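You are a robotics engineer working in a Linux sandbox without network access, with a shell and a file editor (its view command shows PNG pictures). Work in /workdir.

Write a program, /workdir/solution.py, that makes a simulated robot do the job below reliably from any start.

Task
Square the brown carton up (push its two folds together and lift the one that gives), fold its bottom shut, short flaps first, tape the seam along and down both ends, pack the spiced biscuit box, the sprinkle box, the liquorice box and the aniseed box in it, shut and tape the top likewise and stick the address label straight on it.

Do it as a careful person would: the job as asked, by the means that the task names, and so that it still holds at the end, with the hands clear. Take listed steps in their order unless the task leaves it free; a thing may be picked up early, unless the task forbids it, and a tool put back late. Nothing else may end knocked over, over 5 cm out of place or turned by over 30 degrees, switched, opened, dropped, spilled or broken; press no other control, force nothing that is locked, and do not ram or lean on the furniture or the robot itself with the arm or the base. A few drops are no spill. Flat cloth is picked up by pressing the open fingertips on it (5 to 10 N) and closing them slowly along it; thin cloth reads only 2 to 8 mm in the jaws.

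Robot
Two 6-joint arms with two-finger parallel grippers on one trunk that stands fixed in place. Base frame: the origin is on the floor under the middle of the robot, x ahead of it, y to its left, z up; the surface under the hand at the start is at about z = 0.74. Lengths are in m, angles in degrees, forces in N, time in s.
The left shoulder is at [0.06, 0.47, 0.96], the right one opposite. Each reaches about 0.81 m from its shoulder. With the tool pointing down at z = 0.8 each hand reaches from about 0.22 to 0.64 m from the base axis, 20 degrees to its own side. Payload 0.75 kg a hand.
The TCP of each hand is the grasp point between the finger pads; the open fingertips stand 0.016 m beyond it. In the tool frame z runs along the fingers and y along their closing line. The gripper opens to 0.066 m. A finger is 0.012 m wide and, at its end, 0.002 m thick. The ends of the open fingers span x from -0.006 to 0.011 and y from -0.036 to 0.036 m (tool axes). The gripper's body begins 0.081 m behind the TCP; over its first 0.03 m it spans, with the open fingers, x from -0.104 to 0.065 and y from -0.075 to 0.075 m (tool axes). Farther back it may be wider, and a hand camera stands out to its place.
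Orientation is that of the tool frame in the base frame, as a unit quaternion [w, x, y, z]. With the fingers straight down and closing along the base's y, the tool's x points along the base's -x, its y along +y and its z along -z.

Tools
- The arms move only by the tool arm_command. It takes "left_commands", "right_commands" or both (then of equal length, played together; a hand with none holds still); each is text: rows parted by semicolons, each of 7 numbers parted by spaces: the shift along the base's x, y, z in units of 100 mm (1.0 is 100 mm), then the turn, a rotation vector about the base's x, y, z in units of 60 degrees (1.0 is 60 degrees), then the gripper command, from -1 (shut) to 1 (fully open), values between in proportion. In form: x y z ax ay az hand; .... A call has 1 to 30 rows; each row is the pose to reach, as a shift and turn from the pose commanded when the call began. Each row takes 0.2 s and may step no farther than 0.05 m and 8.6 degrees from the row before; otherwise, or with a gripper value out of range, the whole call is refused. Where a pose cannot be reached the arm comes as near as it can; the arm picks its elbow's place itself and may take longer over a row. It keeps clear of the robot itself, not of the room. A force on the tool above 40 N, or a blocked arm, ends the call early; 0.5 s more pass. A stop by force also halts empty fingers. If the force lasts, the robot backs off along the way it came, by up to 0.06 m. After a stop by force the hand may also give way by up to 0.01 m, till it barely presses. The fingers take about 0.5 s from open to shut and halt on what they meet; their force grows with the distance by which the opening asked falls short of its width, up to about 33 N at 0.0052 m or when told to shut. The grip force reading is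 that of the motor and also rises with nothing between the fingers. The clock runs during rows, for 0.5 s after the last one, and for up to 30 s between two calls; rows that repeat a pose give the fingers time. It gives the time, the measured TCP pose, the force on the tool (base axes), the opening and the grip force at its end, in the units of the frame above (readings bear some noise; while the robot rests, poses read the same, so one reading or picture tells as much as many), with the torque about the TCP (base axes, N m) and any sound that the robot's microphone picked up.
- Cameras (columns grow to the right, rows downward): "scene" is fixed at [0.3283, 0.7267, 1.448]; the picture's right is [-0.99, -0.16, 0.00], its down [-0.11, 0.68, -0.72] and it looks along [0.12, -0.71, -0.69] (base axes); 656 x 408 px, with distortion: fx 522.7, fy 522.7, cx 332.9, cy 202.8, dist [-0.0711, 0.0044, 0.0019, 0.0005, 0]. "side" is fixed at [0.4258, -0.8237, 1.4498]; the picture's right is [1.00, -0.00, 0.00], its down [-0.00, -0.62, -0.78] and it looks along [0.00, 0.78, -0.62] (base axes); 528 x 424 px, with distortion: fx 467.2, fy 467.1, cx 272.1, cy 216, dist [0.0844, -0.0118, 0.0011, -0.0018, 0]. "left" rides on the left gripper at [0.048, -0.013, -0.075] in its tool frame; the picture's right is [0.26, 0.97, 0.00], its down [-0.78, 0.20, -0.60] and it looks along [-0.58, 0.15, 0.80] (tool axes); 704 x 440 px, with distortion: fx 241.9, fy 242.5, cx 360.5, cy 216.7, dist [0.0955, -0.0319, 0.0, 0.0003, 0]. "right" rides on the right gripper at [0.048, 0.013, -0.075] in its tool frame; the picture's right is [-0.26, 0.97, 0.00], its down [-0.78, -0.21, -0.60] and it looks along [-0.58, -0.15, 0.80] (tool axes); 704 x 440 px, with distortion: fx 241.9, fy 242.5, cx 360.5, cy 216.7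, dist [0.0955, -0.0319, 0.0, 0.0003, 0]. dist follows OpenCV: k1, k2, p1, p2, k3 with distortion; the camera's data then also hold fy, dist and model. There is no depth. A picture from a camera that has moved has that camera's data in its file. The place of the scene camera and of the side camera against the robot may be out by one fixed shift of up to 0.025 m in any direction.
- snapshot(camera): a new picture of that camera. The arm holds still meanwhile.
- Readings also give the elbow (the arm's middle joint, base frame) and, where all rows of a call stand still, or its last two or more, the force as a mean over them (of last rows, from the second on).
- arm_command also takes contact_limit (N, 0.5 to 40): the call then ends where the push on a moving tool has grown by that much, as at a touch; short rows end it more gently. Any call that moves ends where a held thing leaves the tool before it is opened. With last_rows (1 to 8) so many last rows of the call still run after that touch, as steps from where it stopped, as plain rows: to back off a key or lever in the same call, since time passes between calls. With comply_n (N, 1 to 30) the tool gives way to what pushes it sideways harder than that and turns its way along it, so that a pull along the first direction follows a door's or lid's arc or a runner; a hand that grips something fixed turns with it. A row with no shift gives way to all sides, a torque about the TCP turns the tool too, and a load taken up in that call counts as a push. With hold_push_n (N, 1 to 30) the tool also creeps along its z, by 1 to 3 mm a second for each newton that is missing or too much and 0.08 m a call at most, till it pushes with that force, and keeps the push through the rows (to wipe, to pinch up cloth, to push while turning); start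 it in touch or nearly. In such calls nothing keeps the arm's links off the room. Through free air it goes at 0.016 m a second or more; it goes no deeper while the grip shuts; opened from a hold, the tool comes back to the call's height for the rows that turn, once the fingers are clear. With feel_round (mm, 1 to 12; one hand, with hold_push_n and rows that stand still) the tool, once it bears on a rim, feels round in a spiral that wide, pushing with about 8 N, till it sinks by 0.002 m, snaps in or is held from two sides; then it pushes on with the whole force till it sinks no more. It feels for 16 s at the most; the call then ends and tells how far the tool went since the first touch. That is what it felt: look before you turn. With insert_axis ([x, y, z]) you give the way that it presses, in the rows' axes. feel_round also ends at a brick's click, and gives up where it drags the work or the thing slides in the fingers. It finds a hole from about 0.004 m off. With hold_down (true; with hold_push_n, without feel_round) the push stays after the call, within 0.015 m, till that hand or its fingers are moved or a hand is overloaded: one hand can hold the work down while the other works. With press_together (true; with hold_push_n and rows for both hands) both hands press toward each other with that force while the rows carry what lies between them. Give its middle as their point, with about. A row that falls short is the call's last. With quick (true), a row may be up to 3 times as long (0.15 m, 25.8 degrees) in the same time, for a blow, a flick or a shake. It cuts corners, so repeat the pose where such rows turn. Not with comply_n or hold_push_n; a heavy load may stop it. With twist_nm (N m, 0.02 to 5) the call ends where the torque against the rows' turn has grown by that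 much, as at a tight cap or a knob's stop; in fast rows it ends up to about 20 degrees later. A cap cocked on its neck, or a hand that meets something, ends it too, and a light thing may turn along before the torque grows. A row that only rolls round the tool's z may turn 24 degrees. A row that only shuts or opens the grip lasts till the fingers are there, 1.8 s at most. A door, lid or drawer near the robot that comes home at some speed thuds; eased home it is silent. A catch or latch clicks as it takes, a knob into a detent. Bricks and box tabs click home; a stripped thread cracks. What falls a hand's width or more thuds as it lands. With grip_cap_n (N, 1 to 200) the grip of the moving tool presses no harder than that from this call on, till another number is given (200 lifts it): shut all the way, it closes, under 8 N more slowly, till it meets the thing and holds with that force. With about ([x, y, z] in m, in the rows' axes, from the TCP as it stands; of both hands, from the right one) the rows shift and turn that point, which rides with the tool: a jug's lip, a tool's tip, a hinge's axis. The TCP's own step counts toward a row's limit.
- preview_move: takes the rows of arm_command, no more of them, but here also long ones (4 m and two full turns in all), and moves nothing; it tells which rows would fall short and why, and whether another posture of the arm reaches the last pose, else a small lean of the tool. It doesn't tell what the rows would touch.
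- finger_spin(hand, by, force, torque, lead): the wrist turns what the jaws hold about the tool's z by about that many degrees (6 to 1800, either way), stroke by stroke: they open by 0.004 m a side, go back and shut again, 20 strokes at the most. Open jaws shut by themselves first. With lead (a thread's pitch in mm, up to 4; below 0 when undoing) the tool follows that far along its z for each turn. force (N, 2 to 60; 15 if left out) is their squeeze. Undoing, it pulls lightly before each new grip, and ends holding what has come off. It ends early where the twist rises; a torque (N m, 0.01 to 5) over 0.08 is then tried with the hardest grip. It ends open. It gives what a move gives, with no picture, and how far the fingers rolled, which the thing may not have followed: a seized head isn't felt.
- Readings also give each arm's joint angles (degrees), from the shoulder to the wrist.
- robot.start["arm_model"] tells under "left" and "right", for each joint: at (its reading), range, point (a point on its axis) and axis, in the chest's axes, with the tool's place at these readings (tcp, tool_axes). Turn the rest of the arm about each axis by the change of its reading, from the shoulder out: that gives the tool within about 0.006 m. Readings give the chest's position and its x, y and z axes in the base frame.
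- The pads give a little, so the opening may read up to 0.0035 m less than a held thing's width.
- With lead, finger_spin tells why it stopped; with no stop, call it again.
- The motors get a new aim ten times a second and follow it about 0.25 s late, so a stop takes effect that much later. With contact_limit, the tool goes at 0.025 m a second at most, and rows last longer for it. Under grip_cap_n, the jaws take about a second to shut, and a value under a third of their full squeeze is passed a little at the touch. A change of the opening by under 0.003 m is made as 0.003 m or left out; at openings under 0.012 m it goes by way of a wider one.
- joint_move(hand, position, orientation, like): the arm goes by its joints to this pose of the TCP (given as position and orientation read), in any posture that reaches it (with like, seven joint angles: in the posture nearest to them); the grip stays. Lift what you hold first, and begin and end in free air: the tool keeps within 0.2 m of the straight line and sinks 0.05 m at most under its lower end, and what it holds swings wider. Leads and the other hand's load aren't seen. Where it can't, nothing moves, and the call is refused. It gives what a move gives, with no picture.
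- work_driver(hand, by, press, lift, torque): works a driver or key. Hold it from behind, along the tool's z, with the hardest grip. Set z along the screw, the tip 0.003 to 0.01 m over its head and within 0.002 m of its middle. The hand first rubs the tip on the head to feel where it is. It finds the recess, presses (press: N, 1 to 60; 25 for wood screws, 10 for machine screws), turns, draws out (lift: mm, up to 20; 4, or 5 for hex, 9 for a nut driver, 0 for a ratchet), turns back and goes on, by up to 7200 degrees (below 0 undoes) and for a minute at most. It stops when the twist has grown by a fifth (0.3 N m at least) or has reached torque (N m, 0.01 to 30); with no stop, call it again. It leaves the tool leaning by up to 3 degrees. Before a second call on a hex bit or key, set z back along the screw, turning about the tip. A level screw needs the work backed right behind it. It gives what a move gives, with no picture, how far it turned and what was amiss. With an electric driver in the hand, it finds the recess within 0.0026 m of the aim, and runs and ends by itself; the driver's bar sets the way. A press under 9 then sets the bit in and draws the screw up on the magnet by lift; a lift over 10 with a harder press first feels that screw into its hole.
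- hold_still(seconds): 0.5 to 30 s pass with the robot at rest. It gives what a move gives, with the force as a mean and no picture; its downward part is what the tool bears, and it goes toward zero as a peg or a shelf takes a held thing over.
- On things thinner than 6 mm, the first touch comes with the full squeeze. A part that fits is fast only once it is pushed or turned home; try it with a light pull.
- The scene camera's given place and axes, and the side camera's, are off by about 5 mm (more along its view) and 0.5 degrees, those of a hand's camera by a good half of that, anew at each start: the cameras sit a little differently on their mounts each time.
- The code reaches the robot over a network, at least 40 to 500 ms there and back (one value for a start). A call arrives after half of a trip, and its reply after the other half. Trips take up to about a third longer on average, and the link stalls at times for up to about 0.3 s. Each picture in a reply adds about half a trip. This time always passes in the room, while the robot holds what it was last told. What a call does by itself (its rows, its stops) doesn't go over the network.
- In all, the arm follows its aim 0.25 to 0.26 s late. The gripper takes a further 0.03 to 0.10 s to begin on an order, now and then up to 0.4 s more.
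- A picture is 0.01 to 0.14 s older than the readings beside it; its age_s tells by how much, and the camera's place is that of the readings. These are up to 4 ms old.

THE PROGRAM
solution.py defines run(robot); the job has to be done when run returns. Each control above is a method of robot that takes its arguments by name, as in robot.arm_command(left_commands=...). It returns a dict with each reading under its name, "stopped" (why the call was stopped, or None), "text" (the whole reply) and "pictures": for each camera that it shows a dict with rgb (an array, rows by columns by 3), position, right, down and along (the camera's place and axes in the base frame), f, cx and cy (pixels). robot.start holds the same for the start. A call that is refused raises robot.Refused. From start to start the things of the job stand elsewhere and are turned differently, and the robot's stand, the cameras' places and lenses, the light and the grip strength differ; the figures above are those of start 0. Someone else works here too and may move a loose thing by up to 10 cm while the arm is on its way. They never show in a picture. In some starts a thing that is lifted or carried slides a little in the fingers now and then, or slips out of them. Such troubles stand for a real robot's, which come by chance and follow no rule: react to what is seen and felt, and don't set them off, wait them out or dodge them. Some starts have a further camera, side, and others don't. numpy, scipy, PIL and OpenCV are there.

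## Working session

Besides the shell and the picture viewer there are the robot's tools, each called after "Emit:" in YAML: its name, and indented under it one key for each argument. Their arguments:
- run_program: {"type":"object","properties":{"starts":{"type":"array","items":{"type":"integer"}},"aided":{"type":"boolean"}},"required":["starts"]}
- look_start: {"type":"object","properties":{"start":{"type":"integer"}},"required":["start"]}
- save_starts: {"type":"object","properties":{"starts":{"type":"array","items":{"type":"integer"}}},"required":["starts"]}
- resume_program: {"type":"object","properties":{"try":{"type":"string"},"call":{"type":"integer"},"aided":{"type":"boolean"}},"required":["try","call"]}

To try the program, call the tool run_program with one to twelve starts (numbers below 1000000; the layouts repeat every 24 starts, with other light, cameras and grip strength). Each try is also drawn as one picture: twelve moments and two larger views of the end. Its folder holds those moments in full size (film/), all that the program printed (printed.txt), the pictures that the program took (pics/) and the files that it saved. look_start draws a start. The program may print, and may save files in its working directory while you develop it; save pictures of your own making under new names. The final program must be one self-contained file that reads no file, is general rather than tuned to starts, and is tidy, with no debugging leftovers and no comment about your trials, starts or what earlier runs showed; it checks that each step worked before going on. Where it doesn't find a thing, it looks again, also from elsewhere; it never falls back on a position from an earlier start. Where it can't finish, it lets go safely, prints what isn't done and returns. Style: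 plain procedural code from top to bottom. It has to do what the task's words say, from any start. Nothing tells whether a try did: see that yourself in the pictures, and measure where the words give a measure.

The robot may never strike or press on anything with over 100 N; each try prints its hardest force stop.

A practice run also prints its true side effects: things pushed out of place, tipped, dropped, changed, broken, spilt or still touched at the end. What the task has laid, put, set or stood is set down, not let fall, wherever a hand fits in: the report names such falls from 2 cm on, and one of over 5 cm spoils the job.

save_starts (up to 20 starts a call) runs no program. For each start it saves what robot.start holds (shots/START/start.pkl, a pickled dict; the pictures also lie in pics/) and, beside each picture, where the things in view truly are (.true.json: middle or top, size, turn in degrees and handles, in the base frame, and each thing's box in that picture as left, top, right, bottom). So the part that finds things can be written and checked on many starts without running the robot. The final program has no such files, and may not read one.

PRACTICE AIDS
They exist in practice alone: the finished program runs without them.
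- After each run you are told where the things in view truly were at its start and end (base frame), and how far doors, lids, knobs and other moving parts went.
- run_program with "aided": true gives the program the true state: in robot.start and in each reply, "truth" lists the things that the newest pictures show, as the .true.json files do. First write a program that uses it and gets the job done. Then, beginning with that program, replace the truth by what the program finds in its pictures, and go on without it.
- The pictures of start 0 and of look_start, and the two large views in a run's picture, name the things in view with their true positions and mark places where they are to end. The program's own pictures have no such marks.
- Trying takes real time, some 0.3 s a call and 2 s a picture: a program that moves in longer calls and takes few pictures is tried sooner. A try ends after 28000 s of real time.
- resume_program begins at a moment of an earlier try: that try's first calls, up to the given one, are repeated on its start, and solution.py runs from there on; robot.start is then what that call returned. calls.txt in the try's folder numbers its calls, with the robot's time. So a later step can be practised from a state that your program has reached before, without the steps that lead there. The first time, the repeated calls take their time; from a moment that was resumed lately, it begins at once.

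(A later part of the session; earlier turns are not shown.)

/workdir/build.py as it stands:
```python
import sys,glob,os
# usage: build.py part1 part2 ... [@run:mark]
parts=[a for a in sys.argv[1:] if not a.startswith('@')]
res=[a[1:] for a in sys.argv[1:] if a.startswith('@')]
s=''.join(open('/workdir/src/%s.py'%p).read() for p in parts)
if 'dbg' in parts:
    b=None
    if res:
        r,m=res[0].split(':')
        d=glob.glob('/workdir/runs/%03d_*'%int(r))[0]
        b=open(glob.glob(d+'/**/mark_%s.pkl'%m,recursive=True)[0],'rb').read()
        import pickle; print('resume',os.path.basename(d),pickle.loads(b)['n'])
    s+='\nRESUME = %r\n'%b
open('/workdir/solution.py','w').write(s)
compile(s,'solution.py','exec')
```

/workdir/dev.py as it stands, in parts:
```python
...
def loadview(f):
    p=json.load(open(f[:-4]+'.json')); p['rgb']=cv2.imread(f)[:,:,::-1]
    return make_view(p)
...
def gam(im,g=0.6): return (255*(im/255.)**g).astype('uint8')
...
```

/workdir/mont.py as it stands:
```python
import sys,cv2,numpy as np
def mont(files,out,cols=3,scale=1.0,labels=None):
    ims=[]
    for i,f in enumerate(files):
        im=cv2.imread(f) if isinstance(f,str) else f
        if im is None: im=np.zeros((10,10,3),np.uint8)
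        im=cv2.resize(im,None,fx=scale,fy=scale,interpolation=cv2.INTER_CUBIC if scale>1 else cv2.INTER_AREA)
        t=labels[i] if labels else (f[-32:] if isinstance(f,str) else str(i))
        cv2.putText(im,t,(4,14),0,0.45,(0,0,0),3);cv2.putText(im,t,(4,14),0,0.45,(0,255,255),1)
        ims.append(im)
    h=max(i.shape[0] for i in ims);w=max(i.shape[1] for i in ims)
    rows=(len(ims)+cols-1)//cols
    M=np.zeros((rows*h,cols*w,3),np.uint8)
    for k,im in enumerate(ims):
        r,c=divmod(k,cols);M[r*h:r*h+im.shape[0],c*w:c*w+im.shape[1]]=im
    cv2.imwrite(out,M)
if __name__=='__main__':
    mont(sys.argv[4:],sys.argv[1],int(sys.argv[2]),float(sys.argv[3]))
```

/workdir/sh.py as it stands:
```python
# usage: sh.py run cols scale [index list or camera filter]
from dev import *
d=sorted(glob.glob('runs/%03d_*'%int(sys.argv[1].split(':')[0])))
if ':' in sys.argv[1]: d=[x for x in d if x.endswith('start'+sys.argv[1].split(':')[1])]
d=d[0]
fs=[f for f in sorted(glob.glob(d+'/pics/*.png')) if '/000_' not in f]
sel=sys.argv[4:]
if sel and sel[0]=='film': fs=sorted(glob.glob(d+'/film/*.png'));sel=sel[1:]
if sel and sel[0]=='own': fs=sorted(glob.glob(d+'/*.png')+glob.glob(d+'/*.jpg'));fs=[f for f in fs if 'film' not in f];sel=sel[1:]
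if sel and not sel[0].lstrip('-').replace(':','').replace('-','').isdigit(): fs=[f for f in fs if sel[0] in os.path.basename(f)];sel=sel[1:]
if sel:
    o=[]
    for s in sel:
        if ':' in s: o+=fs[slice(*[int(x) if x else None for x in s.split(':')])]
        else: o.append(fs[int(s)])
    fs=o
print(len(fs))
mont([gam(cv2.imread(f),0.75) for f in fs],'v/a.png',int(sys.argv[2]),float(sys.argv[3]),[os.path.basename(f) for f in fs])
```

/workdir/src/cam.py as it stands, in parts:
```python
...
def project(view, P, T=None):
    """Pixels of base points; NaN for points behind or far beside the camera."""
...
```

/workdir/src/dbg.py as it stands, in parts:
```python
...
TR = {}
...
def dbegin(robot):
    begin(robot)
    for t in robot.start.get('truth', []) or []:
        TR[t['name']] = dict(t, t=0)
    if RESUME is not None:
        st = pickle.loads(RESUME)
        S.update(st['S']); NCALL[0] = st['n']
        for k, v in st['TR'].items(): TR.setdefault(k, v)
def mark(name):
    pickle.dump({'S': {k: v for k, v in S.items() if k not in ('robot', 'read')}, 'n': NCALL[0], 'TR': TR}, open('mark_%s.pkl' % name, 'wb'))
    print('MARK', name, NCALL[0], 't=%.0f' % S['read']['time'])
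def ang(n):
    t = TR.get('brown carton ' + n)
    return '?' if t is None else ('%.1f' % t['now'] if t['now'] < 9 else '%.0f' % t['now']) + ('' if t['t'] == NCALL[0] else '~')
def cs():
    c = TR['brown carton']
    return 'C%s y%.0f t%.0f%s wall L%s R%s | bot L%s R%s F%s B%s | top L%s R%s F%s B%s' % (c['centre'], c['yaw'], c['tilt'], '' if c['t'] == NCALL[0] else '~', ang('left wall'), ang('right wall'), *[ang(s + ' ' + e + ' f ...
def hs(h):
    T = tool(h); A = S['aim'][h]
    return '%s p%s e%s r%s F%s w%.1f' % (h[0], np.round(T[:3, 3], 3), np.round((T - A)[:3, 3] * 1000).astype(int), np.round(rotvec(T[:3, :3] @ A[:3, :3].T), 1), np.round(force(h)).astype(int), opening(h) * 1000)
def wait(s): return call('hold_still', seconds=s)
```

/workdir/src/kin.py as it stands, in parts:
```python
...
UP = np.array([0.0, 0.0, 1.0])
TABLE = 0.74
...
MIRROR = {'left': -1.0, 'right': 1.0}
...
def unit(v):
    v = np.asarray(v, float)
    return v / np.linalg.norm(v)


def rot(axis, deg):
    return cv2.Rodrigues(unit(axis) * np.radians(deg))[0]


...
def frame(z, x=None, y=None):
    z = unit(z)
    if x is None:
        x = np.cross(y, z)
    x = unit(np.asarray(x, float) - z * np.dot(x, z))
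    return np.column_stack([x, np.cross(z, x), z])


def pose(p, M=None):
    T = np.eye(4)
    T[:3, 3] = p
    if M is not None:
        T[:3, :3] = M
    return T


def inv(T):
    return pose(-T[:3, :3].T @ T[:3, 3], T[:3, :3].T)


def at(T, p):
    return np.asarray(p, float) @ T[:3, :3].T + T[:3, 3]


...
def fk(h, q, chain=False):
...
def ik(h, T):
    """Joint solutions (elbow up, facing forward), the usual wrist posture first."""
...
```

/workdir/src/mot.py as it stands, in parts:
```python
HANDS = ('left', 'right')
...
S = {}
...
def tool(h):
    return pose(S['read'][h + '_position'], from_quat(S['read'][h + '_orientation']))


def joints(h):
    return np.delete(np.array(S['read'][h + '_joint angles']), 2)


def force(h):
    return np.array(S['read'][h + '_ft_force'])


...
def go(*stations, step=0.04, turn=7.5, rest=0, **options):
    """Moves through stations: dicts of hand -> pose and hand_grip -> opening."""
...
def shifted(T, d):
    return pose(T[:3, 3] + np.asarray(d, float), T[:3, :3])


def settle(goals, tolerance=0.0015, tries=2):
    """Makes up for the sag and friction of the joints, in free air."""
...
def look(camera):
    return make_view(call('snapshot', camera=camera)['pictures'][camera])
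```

```bash
cd /workdir; cat > src/e1.py <<'E'

def run(robot):
    dbegin(robot)
    c=TR['brown carton']
    C=pose([c['centre'][0],c['centre'][1],TABLE],rot(UP,c['yaw']+90))  # x: toward top flaps, y: left
    ML=frame([0,0,-1],x=[-1,0,0]); MR=frame([0.3,0,-1],x=[0,-1,0])
    def tl(p): return C@pose(np.array(p)-ML@[0.0025,0,0.016],ML)
    def tr(p,M=MR): return C@pose(np.array(p)-M@[0.0025,0,0.016],M)
    go({'left':tl([0.03,0.02,0.1]),'right':tr([-0.155,-0.2,0.1]),'left_grip':0,'right_grip':0})
    g={'left':tl([0.03,0.02,0.02]),'right':tr([-0.15,-0.2,0.007])}
    go(g,step=0.01);settle(g)
    go({'left':tl([0.03,0.02,0.0])},step=0.01);print(hs('left'))
    go({'right':tr([-0.132,-0.2,0.007])},step=0.005);print(hs('right'),cs())
    for a in (5,10,20,30,45,60,75,90):
        r=0.080 if a<25 else 0.072
        go({'right':tr([-0.052-r*np.cos(np.radians(a)),-0.2,0.007+r*np.sin(np.radians(a))],frame([0.3+min(a,45)/100,0,-1],x=[0,-1,0]))},step=0.008);print(a,force('right'),ang('back bottom flap'),ang('left wall'))
    look('scene')
    go({'right':shifted(S['aim']['right'],[-0.05,0,0.06])},step=0.02);print(cs())
    wait(2);print(cs());wait(10);print(cs())
    look('scene');look('right')
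    mark('flap')
E
python3 build.py kin cam mot dbg e1
```

```text
(no output)
```

Emit:
run_program:
  starts: [18]
  aided: true

```text
start 18: the program ran to its end; ended at 38 s after 20 calls; force stops 0; side effects: parcel left is still touched; picture: runs/016_start18/film.png
truly, at the start (base frame, m): brown carton middle [0.45, 0.035, 0.742], turned -90.0 degrees; spiced biscuit box middle [0.371, 0.256, 0.76], turned 163.0 degrees; brown carton inside top [0.405, 0.035, 0.828], turned -90.0 degrees; sprinkle box middle [0.468, 0.392, 0.76], turned 17.0 degrees; liquorice box middle [0.609, 0.355, 0.755], turned 0.0 degrees; aniseed box middle [0.637, 0.107, 0.756], turned -41.0 degrees; address label middle [0.665, -0.32, 0.815], turned -90.0 degrees; brown carton front bottom flap middle [0.356, 0.035, 0.742], turned to 0.0 degrees (shut 90.0, open 0.0); brown carton back bottom flap middle [0.356, -0.135, 0.752], turned to 0.0 degrees (shut 90.0, open 0.0); brown carton left bottom flap middle [0.36, 0.07, 0.749], turned to 0.0 degrees (shut 90.0, open 0.0); brown carton right bottom flap middle [0.36, -0.17, 0.745], turned to -0.0 degrees (shut 90.0, open 0.0); brown carton back wall middle [0.45, -0.135, 0.752], turned to 178.0 degrees (shut 90.0, open 0.0); brown carton left wall middle [0.45, 0.07, 0.749], turned to 2.0 degrees (shut 90.0, open 0.0); brown carton right wall middle [0.45, -0.17, 0.745], turned to 2.0 degrees (shut 90.0, open 0.0); brown carton left top flap middle [0.54, 0.07, 0.749], turned to 0.0 degrees (shut 90.0, open 0.0); brown carton front top flap middle [0.544, 0.035, 0.742], turned to 0.0 degrees (shut 90.0, open 0.0)
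truly, at the end (base frame, m): brown carton middle [0.453, 0.032, 0.742], turned -90.0 degrees; spiced biscuit box middle [0.371, 0.256, 0.76], turned 163.0 degrees; brown carton inside top [0.408, 0.033, 0.828], turned -90.0 degrees; sprinkle box middle [0.468, 0.392, 0.76], turned 17.0 degrees; liquorice box middle [0.609, 0.355, 0.755], turned 0.0 degrees; aniseed box middle [0.637, 0.107, 0.756], turned -41.0 degrees; address label middle [0.665, -0.32, 0.815], turned -90.0 degrees; brown carton left wall middle [0.453, 0.067, 0.749], turned to 2.0 degrees (shut 90.0, open 0.0); brown carton left top flap middle [0.543, 0.067, 0.749], turned to 0.0 degrees (shut 90.0, open 0.0); brown carton front top flap middle [0.547, 0.032, 0.742], turned to 0.0 degrees (shut 90.0, open 0.0); brown carton left bottom flap middle [0.363, 0.068, 0.749], turned to 0.0 degrees (shut 90.0, open 0.0); brown carton front bottom flap middle [0.359, 0.033, 0.742], turned to 0.0 degrees (shut 90.0, open 0.0); brown carton back bottom flap middle [0.358, -0.137, 0.752], turned to 0.0 degrees (shut 90.0, open 0.0); brown carton right bottom flap middle [0.362, -0.172, 0.745], turned to -0.0 degrees (shut 90.0, open 0.0); brown carton back wall middle [0.452, -0.138, 0.752], turned to 178.0 degrees (shut 90.0, open 0.0); brown carton right wall middle [0.452, -0.173, 0.745], turned to 2.0 degrees (shut 90.0, open 0.0)
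truly, parts that move: brown carton front bottom flap turns from 90 (shut) to 0 (open) degrees: 0 at the start, 0 to 0 on the way, 0 at the end; brown carton back bottom flap turns from 90 (shut) to 0 (open) degrees: 0 at the start, 0 to 0 on the way, 0 at the end; brown carton left bottom flap turns from 90 (shut) to 0 (open) degrees: 0 at the start, 0 to 0 on the way, 0 at the end; brown carton right bottom flap turns from 90 (shut) to 0 (open) degrees: -0 at the start, -0 to -0 on the way, -0 at the end; brown carton back wall turns from 90 (shut) to 0 (open) degrees: 178 at the start, 178 to 178 on the way, 178 at the end; brown carton left wall turns from 90 (shut) to 0 (open) degrees: 2 at the start, 2 to 2 on the way, 2 at the end; brown carton right wall turns from 90 (shut) to 0 (open) degrees: 2 at the start, 2 to 2 on the way, 2 at the end; brown carton left top flap turns from 90 (shut) to 0 (open) degrees: 0 at the start, 0 to 0 on the way, 0 at the end
l p[0.483 0.054 0.765] e[ 1 -1  9] r[ 0.  -0.3  0.3] F[-3  2 11] w0.0
r p[ 0.312 -0.163  0.762] e[-1 -1  0] r[-0.2 -0.1 -0.3] F[-3 -4  2] w0.0 C[0.452, 0.033, 0.742] y-90 t0 wall L2.0 R2.0 | bot L0.0 R-0.0 F0.0 B0.0 | top L0.0 R? F0.0 B?
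5 [ 3.4  4.7 -2.5] 0.0 2.0
10 [ 2.6  2.6 -3.1] 0.0 2.0
20 [ 2.1  3.7 -3. ] 0.0 2.0
30 [ 1.5  4.2 -2.2] 0.0 2.0
45 [ 3.5  3.4 -2.6] 0.0 2.0
60 [ 0.  -1.3 -3.9] 0.0 2.0
75 [-1.8 -1.1 -1.4] 0.0 2.0
90 [-3.4 -4.4  1.2] 0.0 2.0
C[0.453, 0.033, 0.742] y-90 t0 wall L2.0 R2.0 | bot L0.0 R-0.0 F0.0 B0.0 | top L0.0 R? F0.0 B?
C[0.453, 0.033, 0.742] y-90 t0 wall L2.0 R2.0 | bot L0.0 R-0.0 F0.0 B0.0 | top L0.0 R? F0.0 B?
C[0.453, 0.032, 0.742] y-90 t0 wall L2.0 R2.0 | bot L0.0 R-0.0 F0.0 B0.0 | top L0.0 R? F0.0 B?
MARK flap 20 t=37
```

```bash
cd /workdir; cat > src/e1.py <<'E'

def run(robot):
    dbegin(robot)
    c=TR['brown carton']
    C=pose([c['centre'][0],c['centre'][1],TABLE],rot(UP,c['yaw']+90))  # x: toward top flaps, y: left
    ML=frame([0,0,-1],x=[-1,0,0])
    def MR(a): return frame([np.sin(np.radians(a)),0,-np.cos(np.radians(a))],x=[0,-1,0])
    def tl(p): return C@pose(np.array(p)-ML@[0.0025,0,0.016],ML)
    def tr(p,a=38):
        M=MR(a); s=np.sign(-M[2,1])
        return C@pose(np.array(p)-M@[0.0025,s*0.033,0.016],M)
    go({'left':tl([0.03,0.05,0.1]),'right':tr([-0.145,-0.2,0.1]),'left_grip':0})
    g={'left':tl([0.03,0.05,0.02]),'right':tr([-0.143,-0.2,0.0085])}
    go(g,step=0.01);settle(g)
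    go({'left':tl([0.03,0.05,0.0])},step=0.01);print(hs('left'))
    go({'right':tr([-0.128,-0.2,0.0085])},step=0.003);print(hs('right'),cs())
    look('right')
    for a in (5,10,20,30):
        r=0.074
        go({'right':tr([-0.052-r*np.cos(np.radians(a)),-0.2,0.0085+r*np.sin(np.radians(a))],38)},step=0.004);print(a,force('right'),ang('back bottom flap'),ang('left wall'),TR['brown carton']['tilt'])
    look('scene');look('right')
    mark('flap')
    go({'right':shifted(S['aim']['right'],[-0.03,0,0.0])},step=0.01);print(cs())
    wait(2);print(cs());wait(10);print(cs())
    look('scene');look('right')
E
python3 build.py kin cam mot dbg e1
```

```text
(no output)
```

Emit:
run_program:
  starts: [18]
  aided: true

```text
start 18: the program ran to its end; ended at 35 s after 18 calls; force stops 0; side effects: parcel left is still touched; picture: runs/017_start18/film.png
truly, at the start (base frame, m): brown carton middle [0.45, 0.035, 0.742], turned -90.0 degrees; spiced biscuit box middle [0.371, 0.256, 0.76], turned 163.0 degrees; brown carton inside top [0.405, 0.035, 0.828], turned -90.0 degrees; sprinkle box middle [0.468, 0.392, 0.76], turned 17.0 degrees; liquorice box middle [0.609, 0.355, 0.755], turned 0.0 degrees; aniseed box middle [0.637, 0.107, 0.756], turned -41.0 degrees; address label middle [0.665, -0.32, 0.815], turned -90.0 degrees; brown carton front bottom flap middle [0.356, 0.035, 0.742], turned to 0.0 degrees (shut 90.0, open 0.0); brown carton back bottom flap middle [0.356, -0.135, 0.752], turned to 0.0 degrees (shut 90.0, open 0.0); brown carton left bottom flap middle [0.36, 0.07, 0.749], turned to 0.0 degrees (shut 90.0, open 0.0); brown carton right bottom flap middle [0.36, -0.17, 0.745], turned to -0.0 degrees (shut 90.0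, open 0.0); brown carton back wall middle [0.45, -0.135, 0.752], turned to 178.0 degrees (shut 90.0, open 0.0); brown carton left wall middle [0.45, 0.07, 0.749], turned to 2.0 degrees (shut 90.0, open 0.0); brown carton right wall middle [0.45, -0.17, 0.745], turned to 2.0 degrees (shut 90.0, open 0.0); brown carton left top flap middle [0.54, 0.07, 0.749], turned to 0.0 degrees (shut 90.0, open 0.0); brown carton front top flap middle [0.544, 0.035, 0.742], turned to 0.0 degrees (shut 90.0, open 0.0)
truly, at the end (base frame, m): brown carton middle [0.451, 0.034, 0.742], turned -90.0 degrees; spiced biscuit box middle [0.371, 0.256, 0.76], turned 163.0 degrees; brown carton inside top [0.406, 0.034, 0.828], turned -90.0 degrees; sprinkle box middle [0.468, 0.392, 0.76], turned 17.0 degrees; liquorice box middle [0.609, 0.355, 0.755], turned 0.0 degrees; aniseed box middle [0.637, 0.107, 0.756], turned -41.0 degrees; address label middle [0.665, -0.32, 0.815], turned -90.0 degrees; brown carton left wall middle [0.451, 0.069, 0.749], turned to 2.0 degrees (shut 90.0, open 0.0); brown carton left top flap middle [0.541, 0.069, 0.749], turned to 0.0 degrees (shut 90.0, open 0.0); brown carton front top flap middle [0.545, 0.034, 0.742], turned to 0.0 degrees (shut 90.0, open 0.0); brown carton back bottom flap middle [0.357, -0.135, 0.752], turned to 0.0 degrees (shut 90.0, open 0.0); brown carton right bottom flap middle [0.36, -0.17, 0.745], turned to -0.0 degrees (shut 90.0, open 0.0); brown carton left bottom flap middle [0.361, 0.07, 0.749], turned to 0.0 degrees (shut 90.0, open 0.0); brown carton front bottom flap middle [0.357, 0.035, 0.742], turned to 0.0 degrees (shut 90.0, open 0.0); brown carton back wall middle [0.45, -0.136, 0.752], turned to 178.0 degrees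 (shut 90.0, open 0.0); brown carton right wall middle [0.45, -0.171, 0.745], turned to 2.0 degrees (shut 90.0, open 0.0)
truly, parts that move: brown carton front bottom flap turns from 90 (shut) to 0 (open) degrees: 0 at the start, 0 to 0 on the way, 0 at the end; brown carton back bottom flap turns from 90 (shut) to 0 (open) degrees: 0 at the start, 0 to 0 on the way, 0 at the end; brown carton left bottom flap turns from 90 (shut) to 0 (open) degrees: 0 at the start, 0 to 0 on the way, 0 at the end; brown carton right bottom flap turns from 90 (shut) to 0 (open) degrees: -0 at the start, -0 to -0 on the way, -0 at the end; brown carton back wall turns from 90 (shut) to 0 (open) degrees: 178 at the start, 178 to 178 on the way, 178 at the end; brown carton left wall turns from 90 (shut) to 0 (open) degrees: 2 at the start, 2 to 2 on the way, 2 at the end; brown carton right wall turns from 90 (shut) to 0 (open) degrees: 2 at the start, 2 to 2 on the way, 2 at the end; brown carton left top flap turns from 90 (shut) to 0 (open) degrees: 0 at the start, 0 to 0 on the way, 0 at the end
l p[0.484 0.083 0.764] e[ 1 -2  8] r[-0.2 -0.5  0.2] F[-4  4 10] w0.0
r p[ 0.337 -0.163  0.782] e[-1 -1  0] r[-0.1 -0.  -0. ] F[-2 -3  2] w65.9 C[0.45, 0.035, 0.742] y-90 t0 wall L2.0 R2.0 | bot L0.0 R-0.0 F0.0 B0.0 | top L0.0 R? F0.0 B?
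5 [-1.1 -1.4 -3.9] 0.0 2.0 0
10 [-0.6 -1.  -3.6] 0.0 2.0 0
20 [-0.5 -0.8 -3.1] 0.0 2.0 0
30 [-1.5 -0.4 -3.7] 0.0 2.0 0
MARK flap 13 t=18
C[0.45, 0.035, 0.742] y-90 t0 wall L2.0 R2.0 | bot L0.0 R-0.0 F0.0 B0.0 | top L0.0 R? F0.0 B?
C[0.451, 0.035, 0.742] y-90 t0 wall L2.0 R2.0 | bot L0.0 R-0.0 F0.0 B0.0 | top L0.0 R? F0.0 B?
C[0.451, 0.034, 0.742] y-90 t0 wall L2.0 R2.0 | bot L0.0 R-0.0 F0.0 B0.0 | top L0.0 R? F0.0 B?
```

```bash
cd /workdir; python3 sh.py 17 3 0.9
```

```text
5
```

View /workdir/v/a.png

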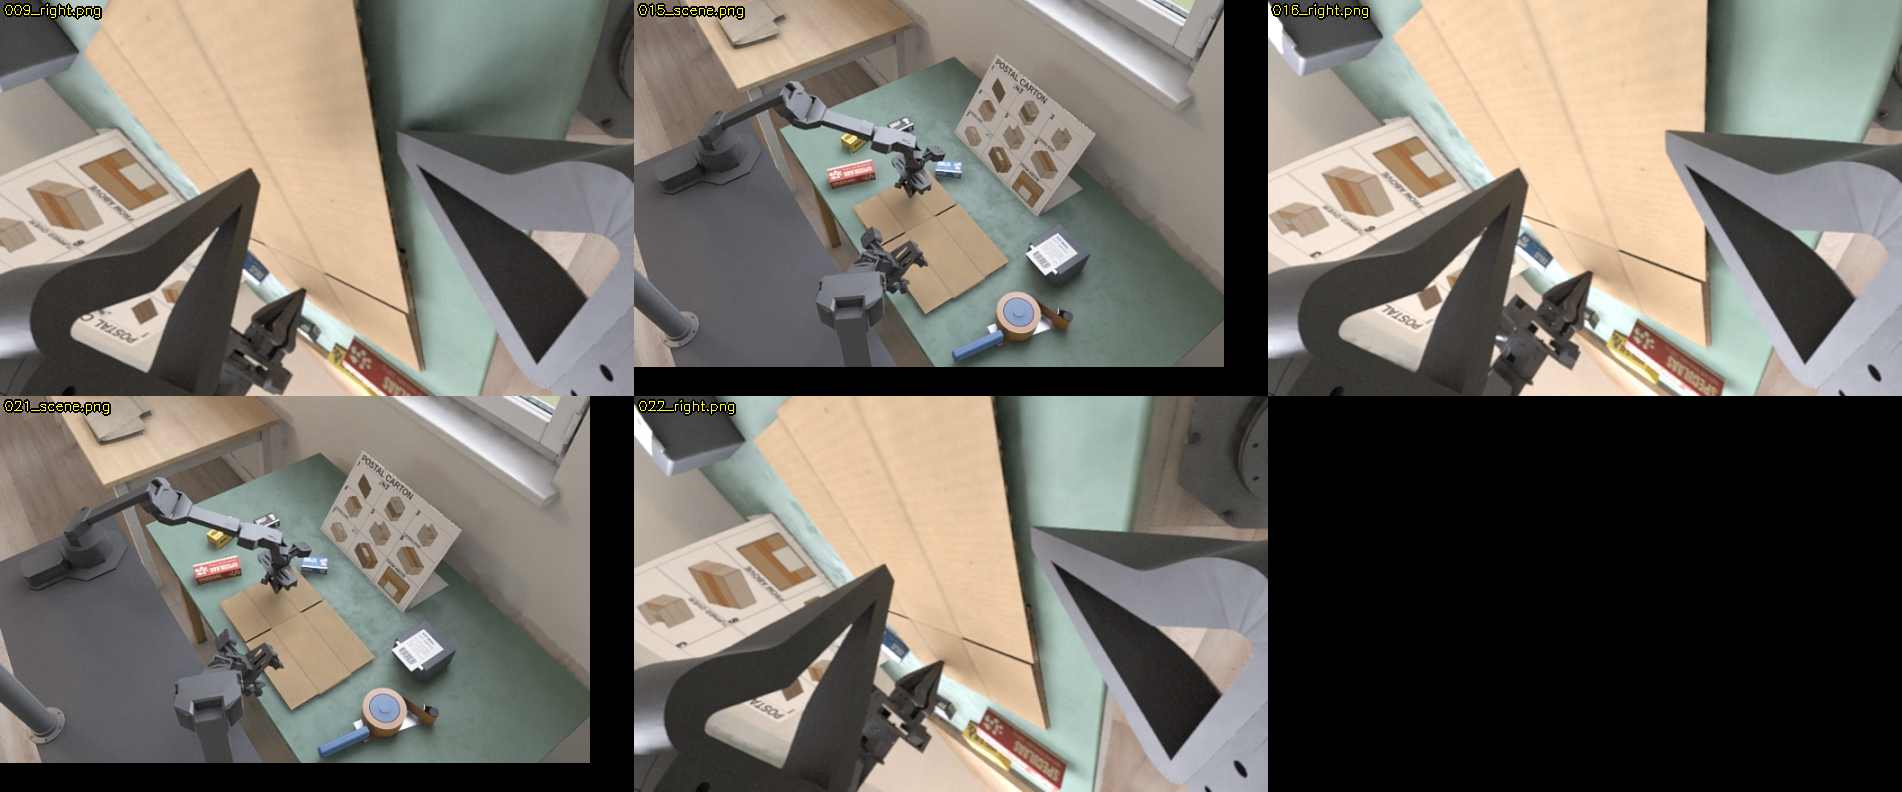

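```bash
cd /workdir; cat >> dev.py <<'E'
def flat_lines(C):
    L=[]
    def rect(x0,x1,y0,y1,z0,z1):
        P=[[x0,y0,z0],[x1,y0,z0],[x1,y1,z1],[x0,y1,z1]]
        for i in range(4): L.append(at(C,np.linspace(P[i],P[(i+1)%4],30)))
    rect(-0.0505,0.0505,0.12,-0.05,0.007,0.013);rect(-0.0505,0.0505,-0.05,-0.29,0.0135,0.0135)
    for s in (1,-1):
        rect(s*0.0505,s*0.134,0.117,-0.047,0.007,0.013);rect(s*0.0505,s*0.138,-0.053,-0.287,0.0135,0.0135)
    return L
def draw(v,L,col=(255,0,0),im=None,T=None,sc=1):
    im=cv2.resize(v['rgb'],None,fx=sc,fy=sc,interpolation=cv2.INTER_CUBIC) if im is None else im
    for l in L:
        p=(project(v,l,T)+0.5)*sc-0.5
        for a,b in zip(p[:-1],p[1:]):
            if np.isfinite(a).all() and np.isfinite(b).all() and np.abs([a,b]).max()<5000: cv2.line(im,tuple(np.round(a*16).astype(int)),tuple(np.round(b*16).astype(int)),col,1,cv2.LINE_AA,4)
    return im
E
python3 - <<'E'
from dev import *
C=pose([0.45,0.035,0.74])
ims=[]
for f in ('009','016','022'):
    v=loadview('runs/017_start18/pics/%s_right.png'%f)
    ims.append(draw(v,flat_lines(C))[:,:,::-1].copy())
    print(v['T'][:3,3])
v=loadview('runs/017_start18/pics/015_scene.png');ims.append(draw(v,flat_lines(C))[:,:,::-1].copy())
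mont(ims,'v/a.png',2,1.3)
E
cat runs/017_start18/pics/009_right.json; cat runs/017_start18/calls.txt | head -12
```

```text
[ 0.2819 -0.2095  0.8334]
[ 0.2944 -0.2098  0.8675]
[ 0.2636 -0.2108  0.8689]
{"position": [0.2819, -0.2095, 0.8334], "right": [-0.761, 0.2566, -0.5958], "down": [-0.2046, 0.7767, 0.5958], "along": [0.6156, 0.5753, -0.5386], "f": 241.9, "cx": 360.5, "cy": 216.7, "fy": 242.5, "dist": [0.0955, -0.0319, 0.0, 0.0003, 0], "model": "radial", "age_s": 0.043}1 3.3 s arm_command
2 6.1 s arm_command
3 7.3 s arm_command
4 8.5 s arm_command
5 9.8 s arm_command
6 11.7 s arm_command
7 11.9 s snapshot
8 13.4 s arm_command
9 14.6 s arm_command
10 16.2 s arm_command
11 17.8 s arm_command
12 18.1 s snapshot
```

View /workdir/v/a.png

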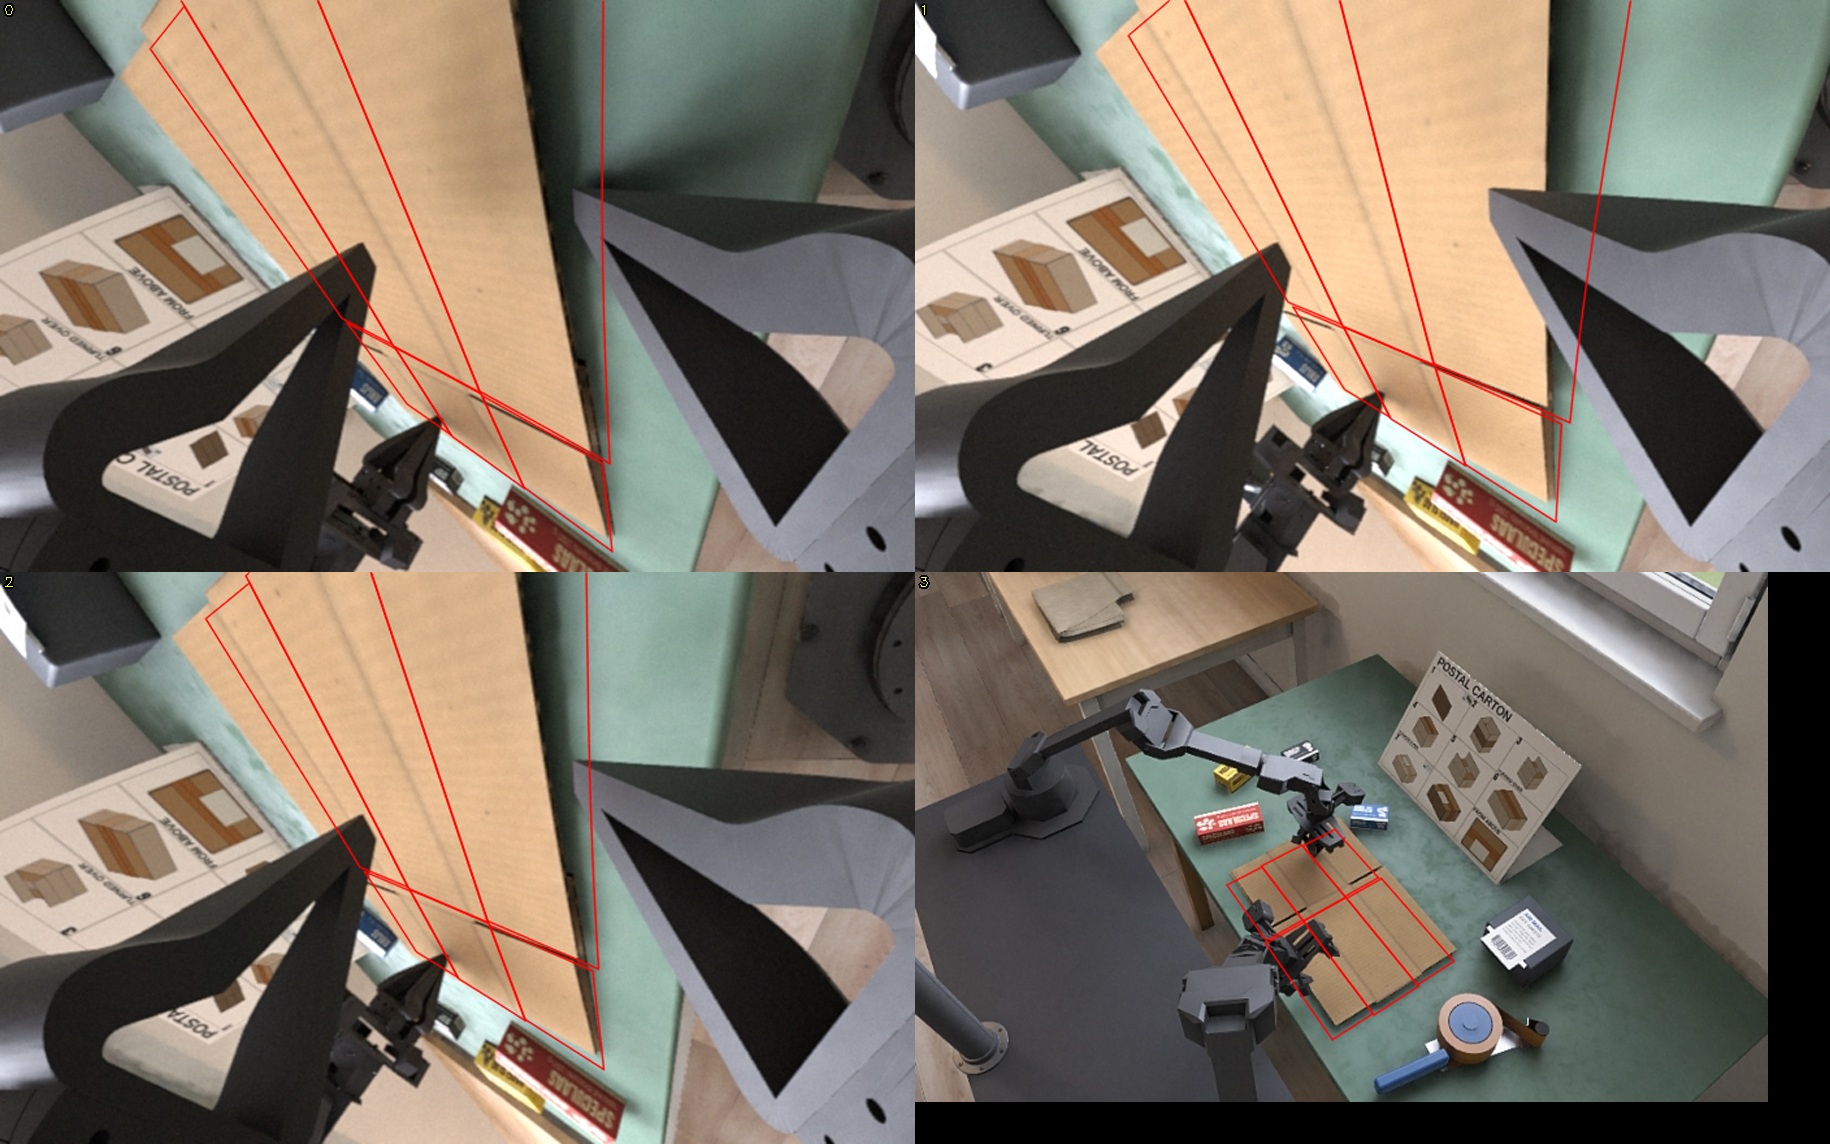

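```bash
cd /workdir; cat > src/e2.py <<'E'

CAM={'left':pose([0.048,-0.013,-0.075],np.column_stack([[0.26,0.97,0],[-0.78,0.2,-0.6],[-0.58,0.15,0.8]])),'right':pose([0.048,0.013,-0.075],np.column_stack([[-0.26,0.97,0],[-0.78,-0.21,-0.6],[-0.58,-0.15,0.8]]))}
def jgo(h,q1):
    q0=S['q'][h].copy(); n=int(np.abs(q1-q0).max()/4)+1
    return go(*[{h:fk(h,q0+(q1-q0)*k/n)} for k in range(1,n+1)],rest=1)
def run(robot):
    dbegin(robot)
    c=TR['brown carton']
    C=pose([c['centre'][0],c['centre'][1],TABLE],rot(UP,c['yaw']+90))
    mid=at(C,[0,-0.085,0]); rng=np.random.default_rng(1); data=[]
    D=frame([0,0,-1],x=[-1,0,0])
    park={'left':pose([0.25,0.55,1.05],D),'right':pose([0.25,-0.6,1.05],D)}
    go(park)
    for h in HANDS:
        n=0
        while n<36:
            p=np.array([rng.uniform(0.25,0.5),mid[1]-MIRROR[h]*rng.uniform(-0.05,0.3),rng.uniform(0.9,1.05)])
            z=rot([*rng.normal(size=2),0],rng.uniform(0,75))@[0,0,-1]
            T=pose(p,frame(z,x=rng.normal(size=3)))
            Tc=T@CAM[h]; d=unit(mid-Tc[:3,3])
            if d@Tc[:3,2]<np.cos(np.radians(22)) or d[2]>-0.6: continue
            qs=[q for q in ik(h,T) if q[4]>20 and abs(q[3])<100 and abs(q[5])<150]
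            if not qs: continue
            q=qs[0]; q0=S['q'][h]
            path=[fk(h,q0+(q-q0)*s) for s in np.linspace(0,1,12)]
            if min(P[2,3] for P in path)<0.89 or max(P[0,3] for P in path)>0.53 or min(P[0,3] for P in path)<0.22: continue
            if not jgo(h,q): continue
            v=look(h); n+=1
            data.append(dict(h=h,q=joints(h),T=tool(h),v=v,F=force(h),dq=np.sign(q-q0)))
        go({h:shifted(S['aim'][h],[0,0,0.05])});jgo(h,ik(h,park[h])[0])
    pickle.dump(dict(C=C,data=data),open('cal.pkl','wb'))
E
python3 build.py kin cam mot dbg e2
```

```text
(no output)
```

Emit:
run_program:
  starts: [18,10,3]
  aided: true

```text
start 18: the program ran to its end; ended at 434 s after 165 calls; force stops 0; side effects: none; picture: runs/018_start18/film.png
truly, at the start (base frame, m): brown carton middle [0.45, 0.035, 0.742], turned -90.0 degrees; spiced biscuit box middle [0.371, 0.256, 0.76], turned 163.0 degrees; brown carton inside top [0.405, 0.035, 0.828], turned -90.0 degrees; sprinkle box middle [0.468, 0.392, 0.76], turned 17.0 degrees; liquorice box middle [0.609, 0.355, 0.755], turned 0.0 degrees; aniseed box middle [0.637, 0.107, 0.756], turned -41.0 degrees; address label middle [0.665, -0.32, 0.815], turned -90.0 degrees; brown carton front bottom flap middle [0.356, 0.035, 0.742], turned to 0.0 degrees (shut 90.0, open 0.0); brown carton back bottom flap middle [0.356, -0.135, 0.752], turned to 0.0 degrees (shut 90.0, open 0.0); brown carton left bottom flap middle [0.36, 0.07, 0.749], turned to 0.0 degrees (shut 90.0, open 0.0); brown carton right bottom flap middle [0.36, -0.17, 0.745], turned to -0.0 degrees (shut 90.0, open 0.0); brown carton back wall middle [0.45, -0.135, 0.752], turned to 178.0 degrees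 (shut 90.0, open 0.0); brown carton left wall middle [0.45, 0.07, 0.749], turned to 2.0 degrees (shut 90.0, open 0.0); brown carton right wall middle [0.45, -0.17, 0.745], turned to 2.0 degrees (shut 90.0, open 0.0); brown carton left top flap middle [0.54, 0.07, 0.749], turned to 0.0 degrees (shut 90.0, open 0.0); brown carton front top flap middle [0.544, 0.035, 0.742], turned to 0.0 degrees (shut 90.0, open 0.0)
truly, at the end (base frame, m): brown carton middle [0.45, 0.035, 0.742], turned -90.0 degrees; spiced biscuit box middle [0.371, 0.256, 0.76], turned 163.0 degrees; brown carton inside top [0.405, 0.035, 0.828], turned -90.0 degrees; sprinkle box middle [0.468, 0.392, 0.76], turned 17.0 degrees; liquorice box middle [0.609, 0.355, 0.755], turned 0.0 degrees; aniseed box middle [0.637, 0.107, 0.756], turned -41.0 degrees; address label middle [0.665, -0.32, 0.815], turned -90.0 degrees; blue tape gun middle [0.459, -0.393, 0.769], turned -10.0 degrees
truly, parts that move: brown carton front bottom flap turns from 90 (shut) to 0 (open) degrees: 0 at the start, 0 to 0 on the way, 0 at the end; brown carton back bottom flap turns from 90 (shut) to 0 (open) degrees: 0 at the start, 0 to 0 on the way, 0 at the end; brown carton left bottom flap turns from 90 (shut) to 0 (open) degrees: 0 at the start, 0 to 0 on the way, 0 at the end; brown carton right bottom flap turns from 90 (shut) to 0 (open) degrees: -0 at the start, -0 to -0 on the way, -0 at the end; brown carton back wall turns from 90 (shut) to 0 (open) degrees: 178 at the start, 178 to 178 on the way, 178 at the end; brown carton left wall turns from 90 (shut) to 0 (open) degrees: 2 at the start, 2 to 2 on the way, 2 at the end; brown carton right wall turns from 90 (shut) to 0 (open) degrees: 2 at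 the start, 2 to 2 on the way, 2 at the end; brown carton left top flap turns from 90 (shut) to 0 (open) degrees: 0 at the start, 0 to 0 on the way, 0 at the end

start 10: the program ran to its end; ended at 405 s after 167 calls; force stops 0; side effects: none; picture: runs/018_start10/film.png
truly, at the start (base frame, m): brown carton middle [0.4, 0.085, 0.742], turned -90.0 degrees; spiced biscuit box middle [0.282, 0.305, 0.76], turned -71.0 degrees; brown carton inside top [0.355, 0.085, 0.828], turned -90.0 degrees; sprinkle box middle [0.386, 0.375, 0.76], turned -77.0 degrees; liquorice box middle [0.621, 0.199, 0.755], turned -86.0 degrees; aniseed box middle [0.569, 0.295, 0.756], turned 80.0 degrees; address label middle [0.615, -0.27, 0.815], turned -90.0 degrees; brown carton back bottom flap middle [0.306, -0.085, 0.752], turned to 0.0 degrees (shut 90.0, open 0.0); brown carton back wall middle [0.4, -0.085, 0.752], turned to 178.0 degrees (shut 90.0, open 0.0); brown carton left wall middle [0.4, 0.12, 0.749], turned to 2.0 degrees (shut 90.0, open 0.0); brown carton left bottom flap middle [0.31, 0.12, 0.749], turned to 0.0 degrees (shut 90.0, open 0.0); brown carton back top flap middle [0.494, -0.085, 0.752], turned to 0.0 degrees (shut 90.0, open 0.0); brown carton front bottom flap middle [0.306, 0.085, 0.742], turned to 0.0 degrees (shut 90.0, open 0.0); brown carton left top flap middle [0.49, 0.12, 0.749], turned to 0.0 degrees (shut 90.0, open 0.0); brown carton front top flap middle [0.494, 0.085, 0.742], turned to 0.0 degrees (shut 90.0, open 0.0); blue tape gun middle [0.409, -0.343, 0.769], turned -10.0 degrees
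truly, at the end (base frame, m): brown carton middle [0.4, 0.085, 0.742], turned -90.0 degrees; spiced biscuit box middle [0.282, 0.305, 0.76], turned -71.0 degrees; brown carton inside top [0.355, 0.085, 0.828], turned -90.0 degrees; sprinkle box middle [0.386, 0.375, 0.76], turned -77.0 degrees; liquorice box middle [0.621, 0.199, 0.755], turned -86.0 degrees; aniseed box middle [0.569, 0.295, 0.756], turned 80.0 degrees; address label middle [0.615, -0.27, 0.815], turned -90.0 degrees; blue tape gun middle [0.409, -0.343, 0.769], turned -10.0 degrees
truly, parts that move: brown carton back bottom flap turns from 90 (shut) to 0 (open) degrees: 0 at the start, 0 to 0 on the way, 0 at the end; brown carton back wall turns from 90 (shut) to 0 (open) degrees: 178 at the start, 178 to 178 on the way, 178 at the end; brown carton left wall turns from 90 (shut) to 0 (open) degrees: 2 at the start, 2 to 2 on the way, 2 at the end; brown carton left bottom flap turns from 90 (shut) to 0 (open) degrees: 0 at the start, 0 to 0 on the way, 0 at the end; brown carton back top flap turns from 90 (shut) to 0 (open) degrees: 0 at the start, 0 to 0 on the way, 0 at the end; brown carton front bottom flap turns from 90 (shut) to 0 (open) degrees: 0 at the start, 0 to 0 on the way, 0 at the end; brown carton left top flap turns from 90 (shut) to 0 (open) degrees: 0 at the start, 0 to 0 on the way, 0 at the end; brown carton front top flap turns from 90 (shut) to 0 (open) degrees: 0 at the start, 0 to 0 on the way, 0 at the end

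start 3: the program ran to its end; ended at 415 s after 167 calls; force stops 0; side effects: none; picture: runs/018_start3/film.png
truly, at the start (base frame, m): brown carton middle [0.4, -0.06, 0.742], turned -88.0 degrees; spiced biscuit box middle [0.321, 0.332, 0.76], turned 136.0 degrees; brown carton inside top [0.355, -0.062, 0.828], turned -88.0 degrees; sprinkle box middle [0.588, 0.234, 0.76], turned -176.0 degrees; liquorice box middle [0.504, 0.333, 0.755], turned 80.0 degrees; aniseed box middle [0.418, 0.187, 0.756], turned 37.0 degrees; address label middle [0.663, -0.327, 0.815], turned -79.0 degrees; brown carton left bottom flap middle [0.308, -0.029, 0.749], turned to 0.0 degrees (shut 90.0, open 0.0); brown carton front bottom flap middle [0.306, -0.064, 0.742], turned to 0.0 degrees (shut 90.0, open 0.0); brown carton left wall middle [0.398, -0.025, 0.749], turned to 2.0 degrees (shut 90.0, open 0.0); brown carton back bottom flap middle [0.312, -0.234, 0.752], turned to 0.0 degrees (shut 90.0, open 0.0); brown carton back wall middle [0.406, -0.23, 0.752], turned to 178.0 degrees (shut 90.0, open 0.0); brown carton left top flap middle [0.488, -0.022, 0.749], turned to 0.0 degrees (shut 90.0, open 0.0); brown carton front top flap middle [0.493, -0.057, 0.742], turned to 0.0 degrees (shut 90.0, open 0.0); brown carton back top flap middle [0.5, -0.226, 0.752], turned to 0.0 degrees (shut 90.0, open 0.0)
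truly, at the end (base frame, m): brown carton middle [0.4, -0.06, 0.742], turned -88.0 degrees; spiced biscuit box middle [0.321, 0.332, 0.76], turned 136.0 degrees; brown carton inside top [0.355, -0.062, 0.828], turned -88.0 degrees; sprinkle box middle [0.588, 0.234, 0.76], turned -176.0 degrees; liquorice box middle [0.504, 0.333, 0.755], turned 80.0 degrees; aniseed box middle [0.418, 0.187, 0.756], turned 37.0 degrees; address label middle [0.663, -0.327, 0.815], turned -79.0 degrees; blue tape gun middle [0.414, -0.456, 0.769], turned 4.0 degrees
truly, parts that move: brown carton left bottom flap turns from 90 (shut) to 0 (open) degrees: 0 at the start, 0 to 0 on the way, 0 at the end; brown carton front bottom flap turns from 90 (shut) to 0 (open) degrees: 0 at the start, 0 to 0 on the way, 0 at the end; brown carton left wall turns from 90 (shut) to 0 (open) degrees: 2 at the start, 2 to 2 on the way, 2 at the end; brown carton back bottom flap turns from 90 (shut) to 0 (open) degrees: 0 at the start, 0 to 0 on the way, 0 at the end; brown carton back wall turns from 90 (shut) to 0 (open) degrees: 178 at the start, 178 to 178 on the way, 178 at the end; brown carton left top flap turns from 90 (shut) to 0 (open) degrees: 0 at the start, 0 to 0 on the way, 0 at the end; brown carton front top flap turns from 90 (shut) to 0 (open) degrees: 0 at the start, 0 to 0 on the way, 0 at the end; brown carton back top flap turns from 90 (shut) to 0 (open) degrees: 0 at the start, 0 to 0 on the way, 0 at the end
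  TEXT 166 right hand out of reach, approached as far as the arm can: row 1 (row 1: joint 5 at its end (1 is at the shoulder); short by 0.01 m and 1.0 degrees)
```

```bash
cd /workdir; python3 - <<'E'
from dev import *
ims=[]
for h in ('left','right'):
    for s in (18,10):
        D=pickle.load(open(f'runs/018_start{s}/cal.pkl','rb'))
        A=np.array([d['v']['rgb'] for d in D['data'] if d['h']==h]).astype(float)
        m=gam(np.median(A,0).astype('uint8'),0.7)[:,:,::-1].copy()
        d=[d for d in D['data'] if d['h']==h][0]; v=d['v']; T=d['T']
        print(h,s,np.round(inv(T)@v['T'],4)[:3].tolist())
        for sg in (1,-1):
            for z in (0.016,0,-0.02,-0.04):
                for x in (-0.006,0.011):
                    p=project(v,at(T,[x,sg*0.033,z]))
                    if np.isfinite(p).all(): cv2.circle(m,tuple(p.round().astype(int)),2,(0,0,255) if x>0 else (0,255,0),-1)
        ims.append(m)
mont(ims,'v/a.png',2,1.3)
E
```

```text
left 18 [[0.2548, -0.7761, -0.5768, 0.0478], [0.967, 0.2033, 0.1536, -0.0128], [-0.0019, -0.5969, 0.8023, -0.0735]]
left 10 [[0.256, -0.7756, -0.577, 0.0478], [0.9667, 0.2054, 0.1529, -0.0129], [-0.0, -0.5969, 0.8023, -0.074]]
right 18 [[-0.2579, -0.7752, -0.5767, 0.0465], [0.9662, -0.2068, -0.1542, 0.0118], [0.0003, -0.597, 0.8023, -0.075]]
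right 10 [[-0.2542, -0.7764, -0.5767, 0.0475], [0.9671, -0.2045, -0.151, 0.0128], [-0.0007, -0.5961, 0.8029, -0.0748]]
```

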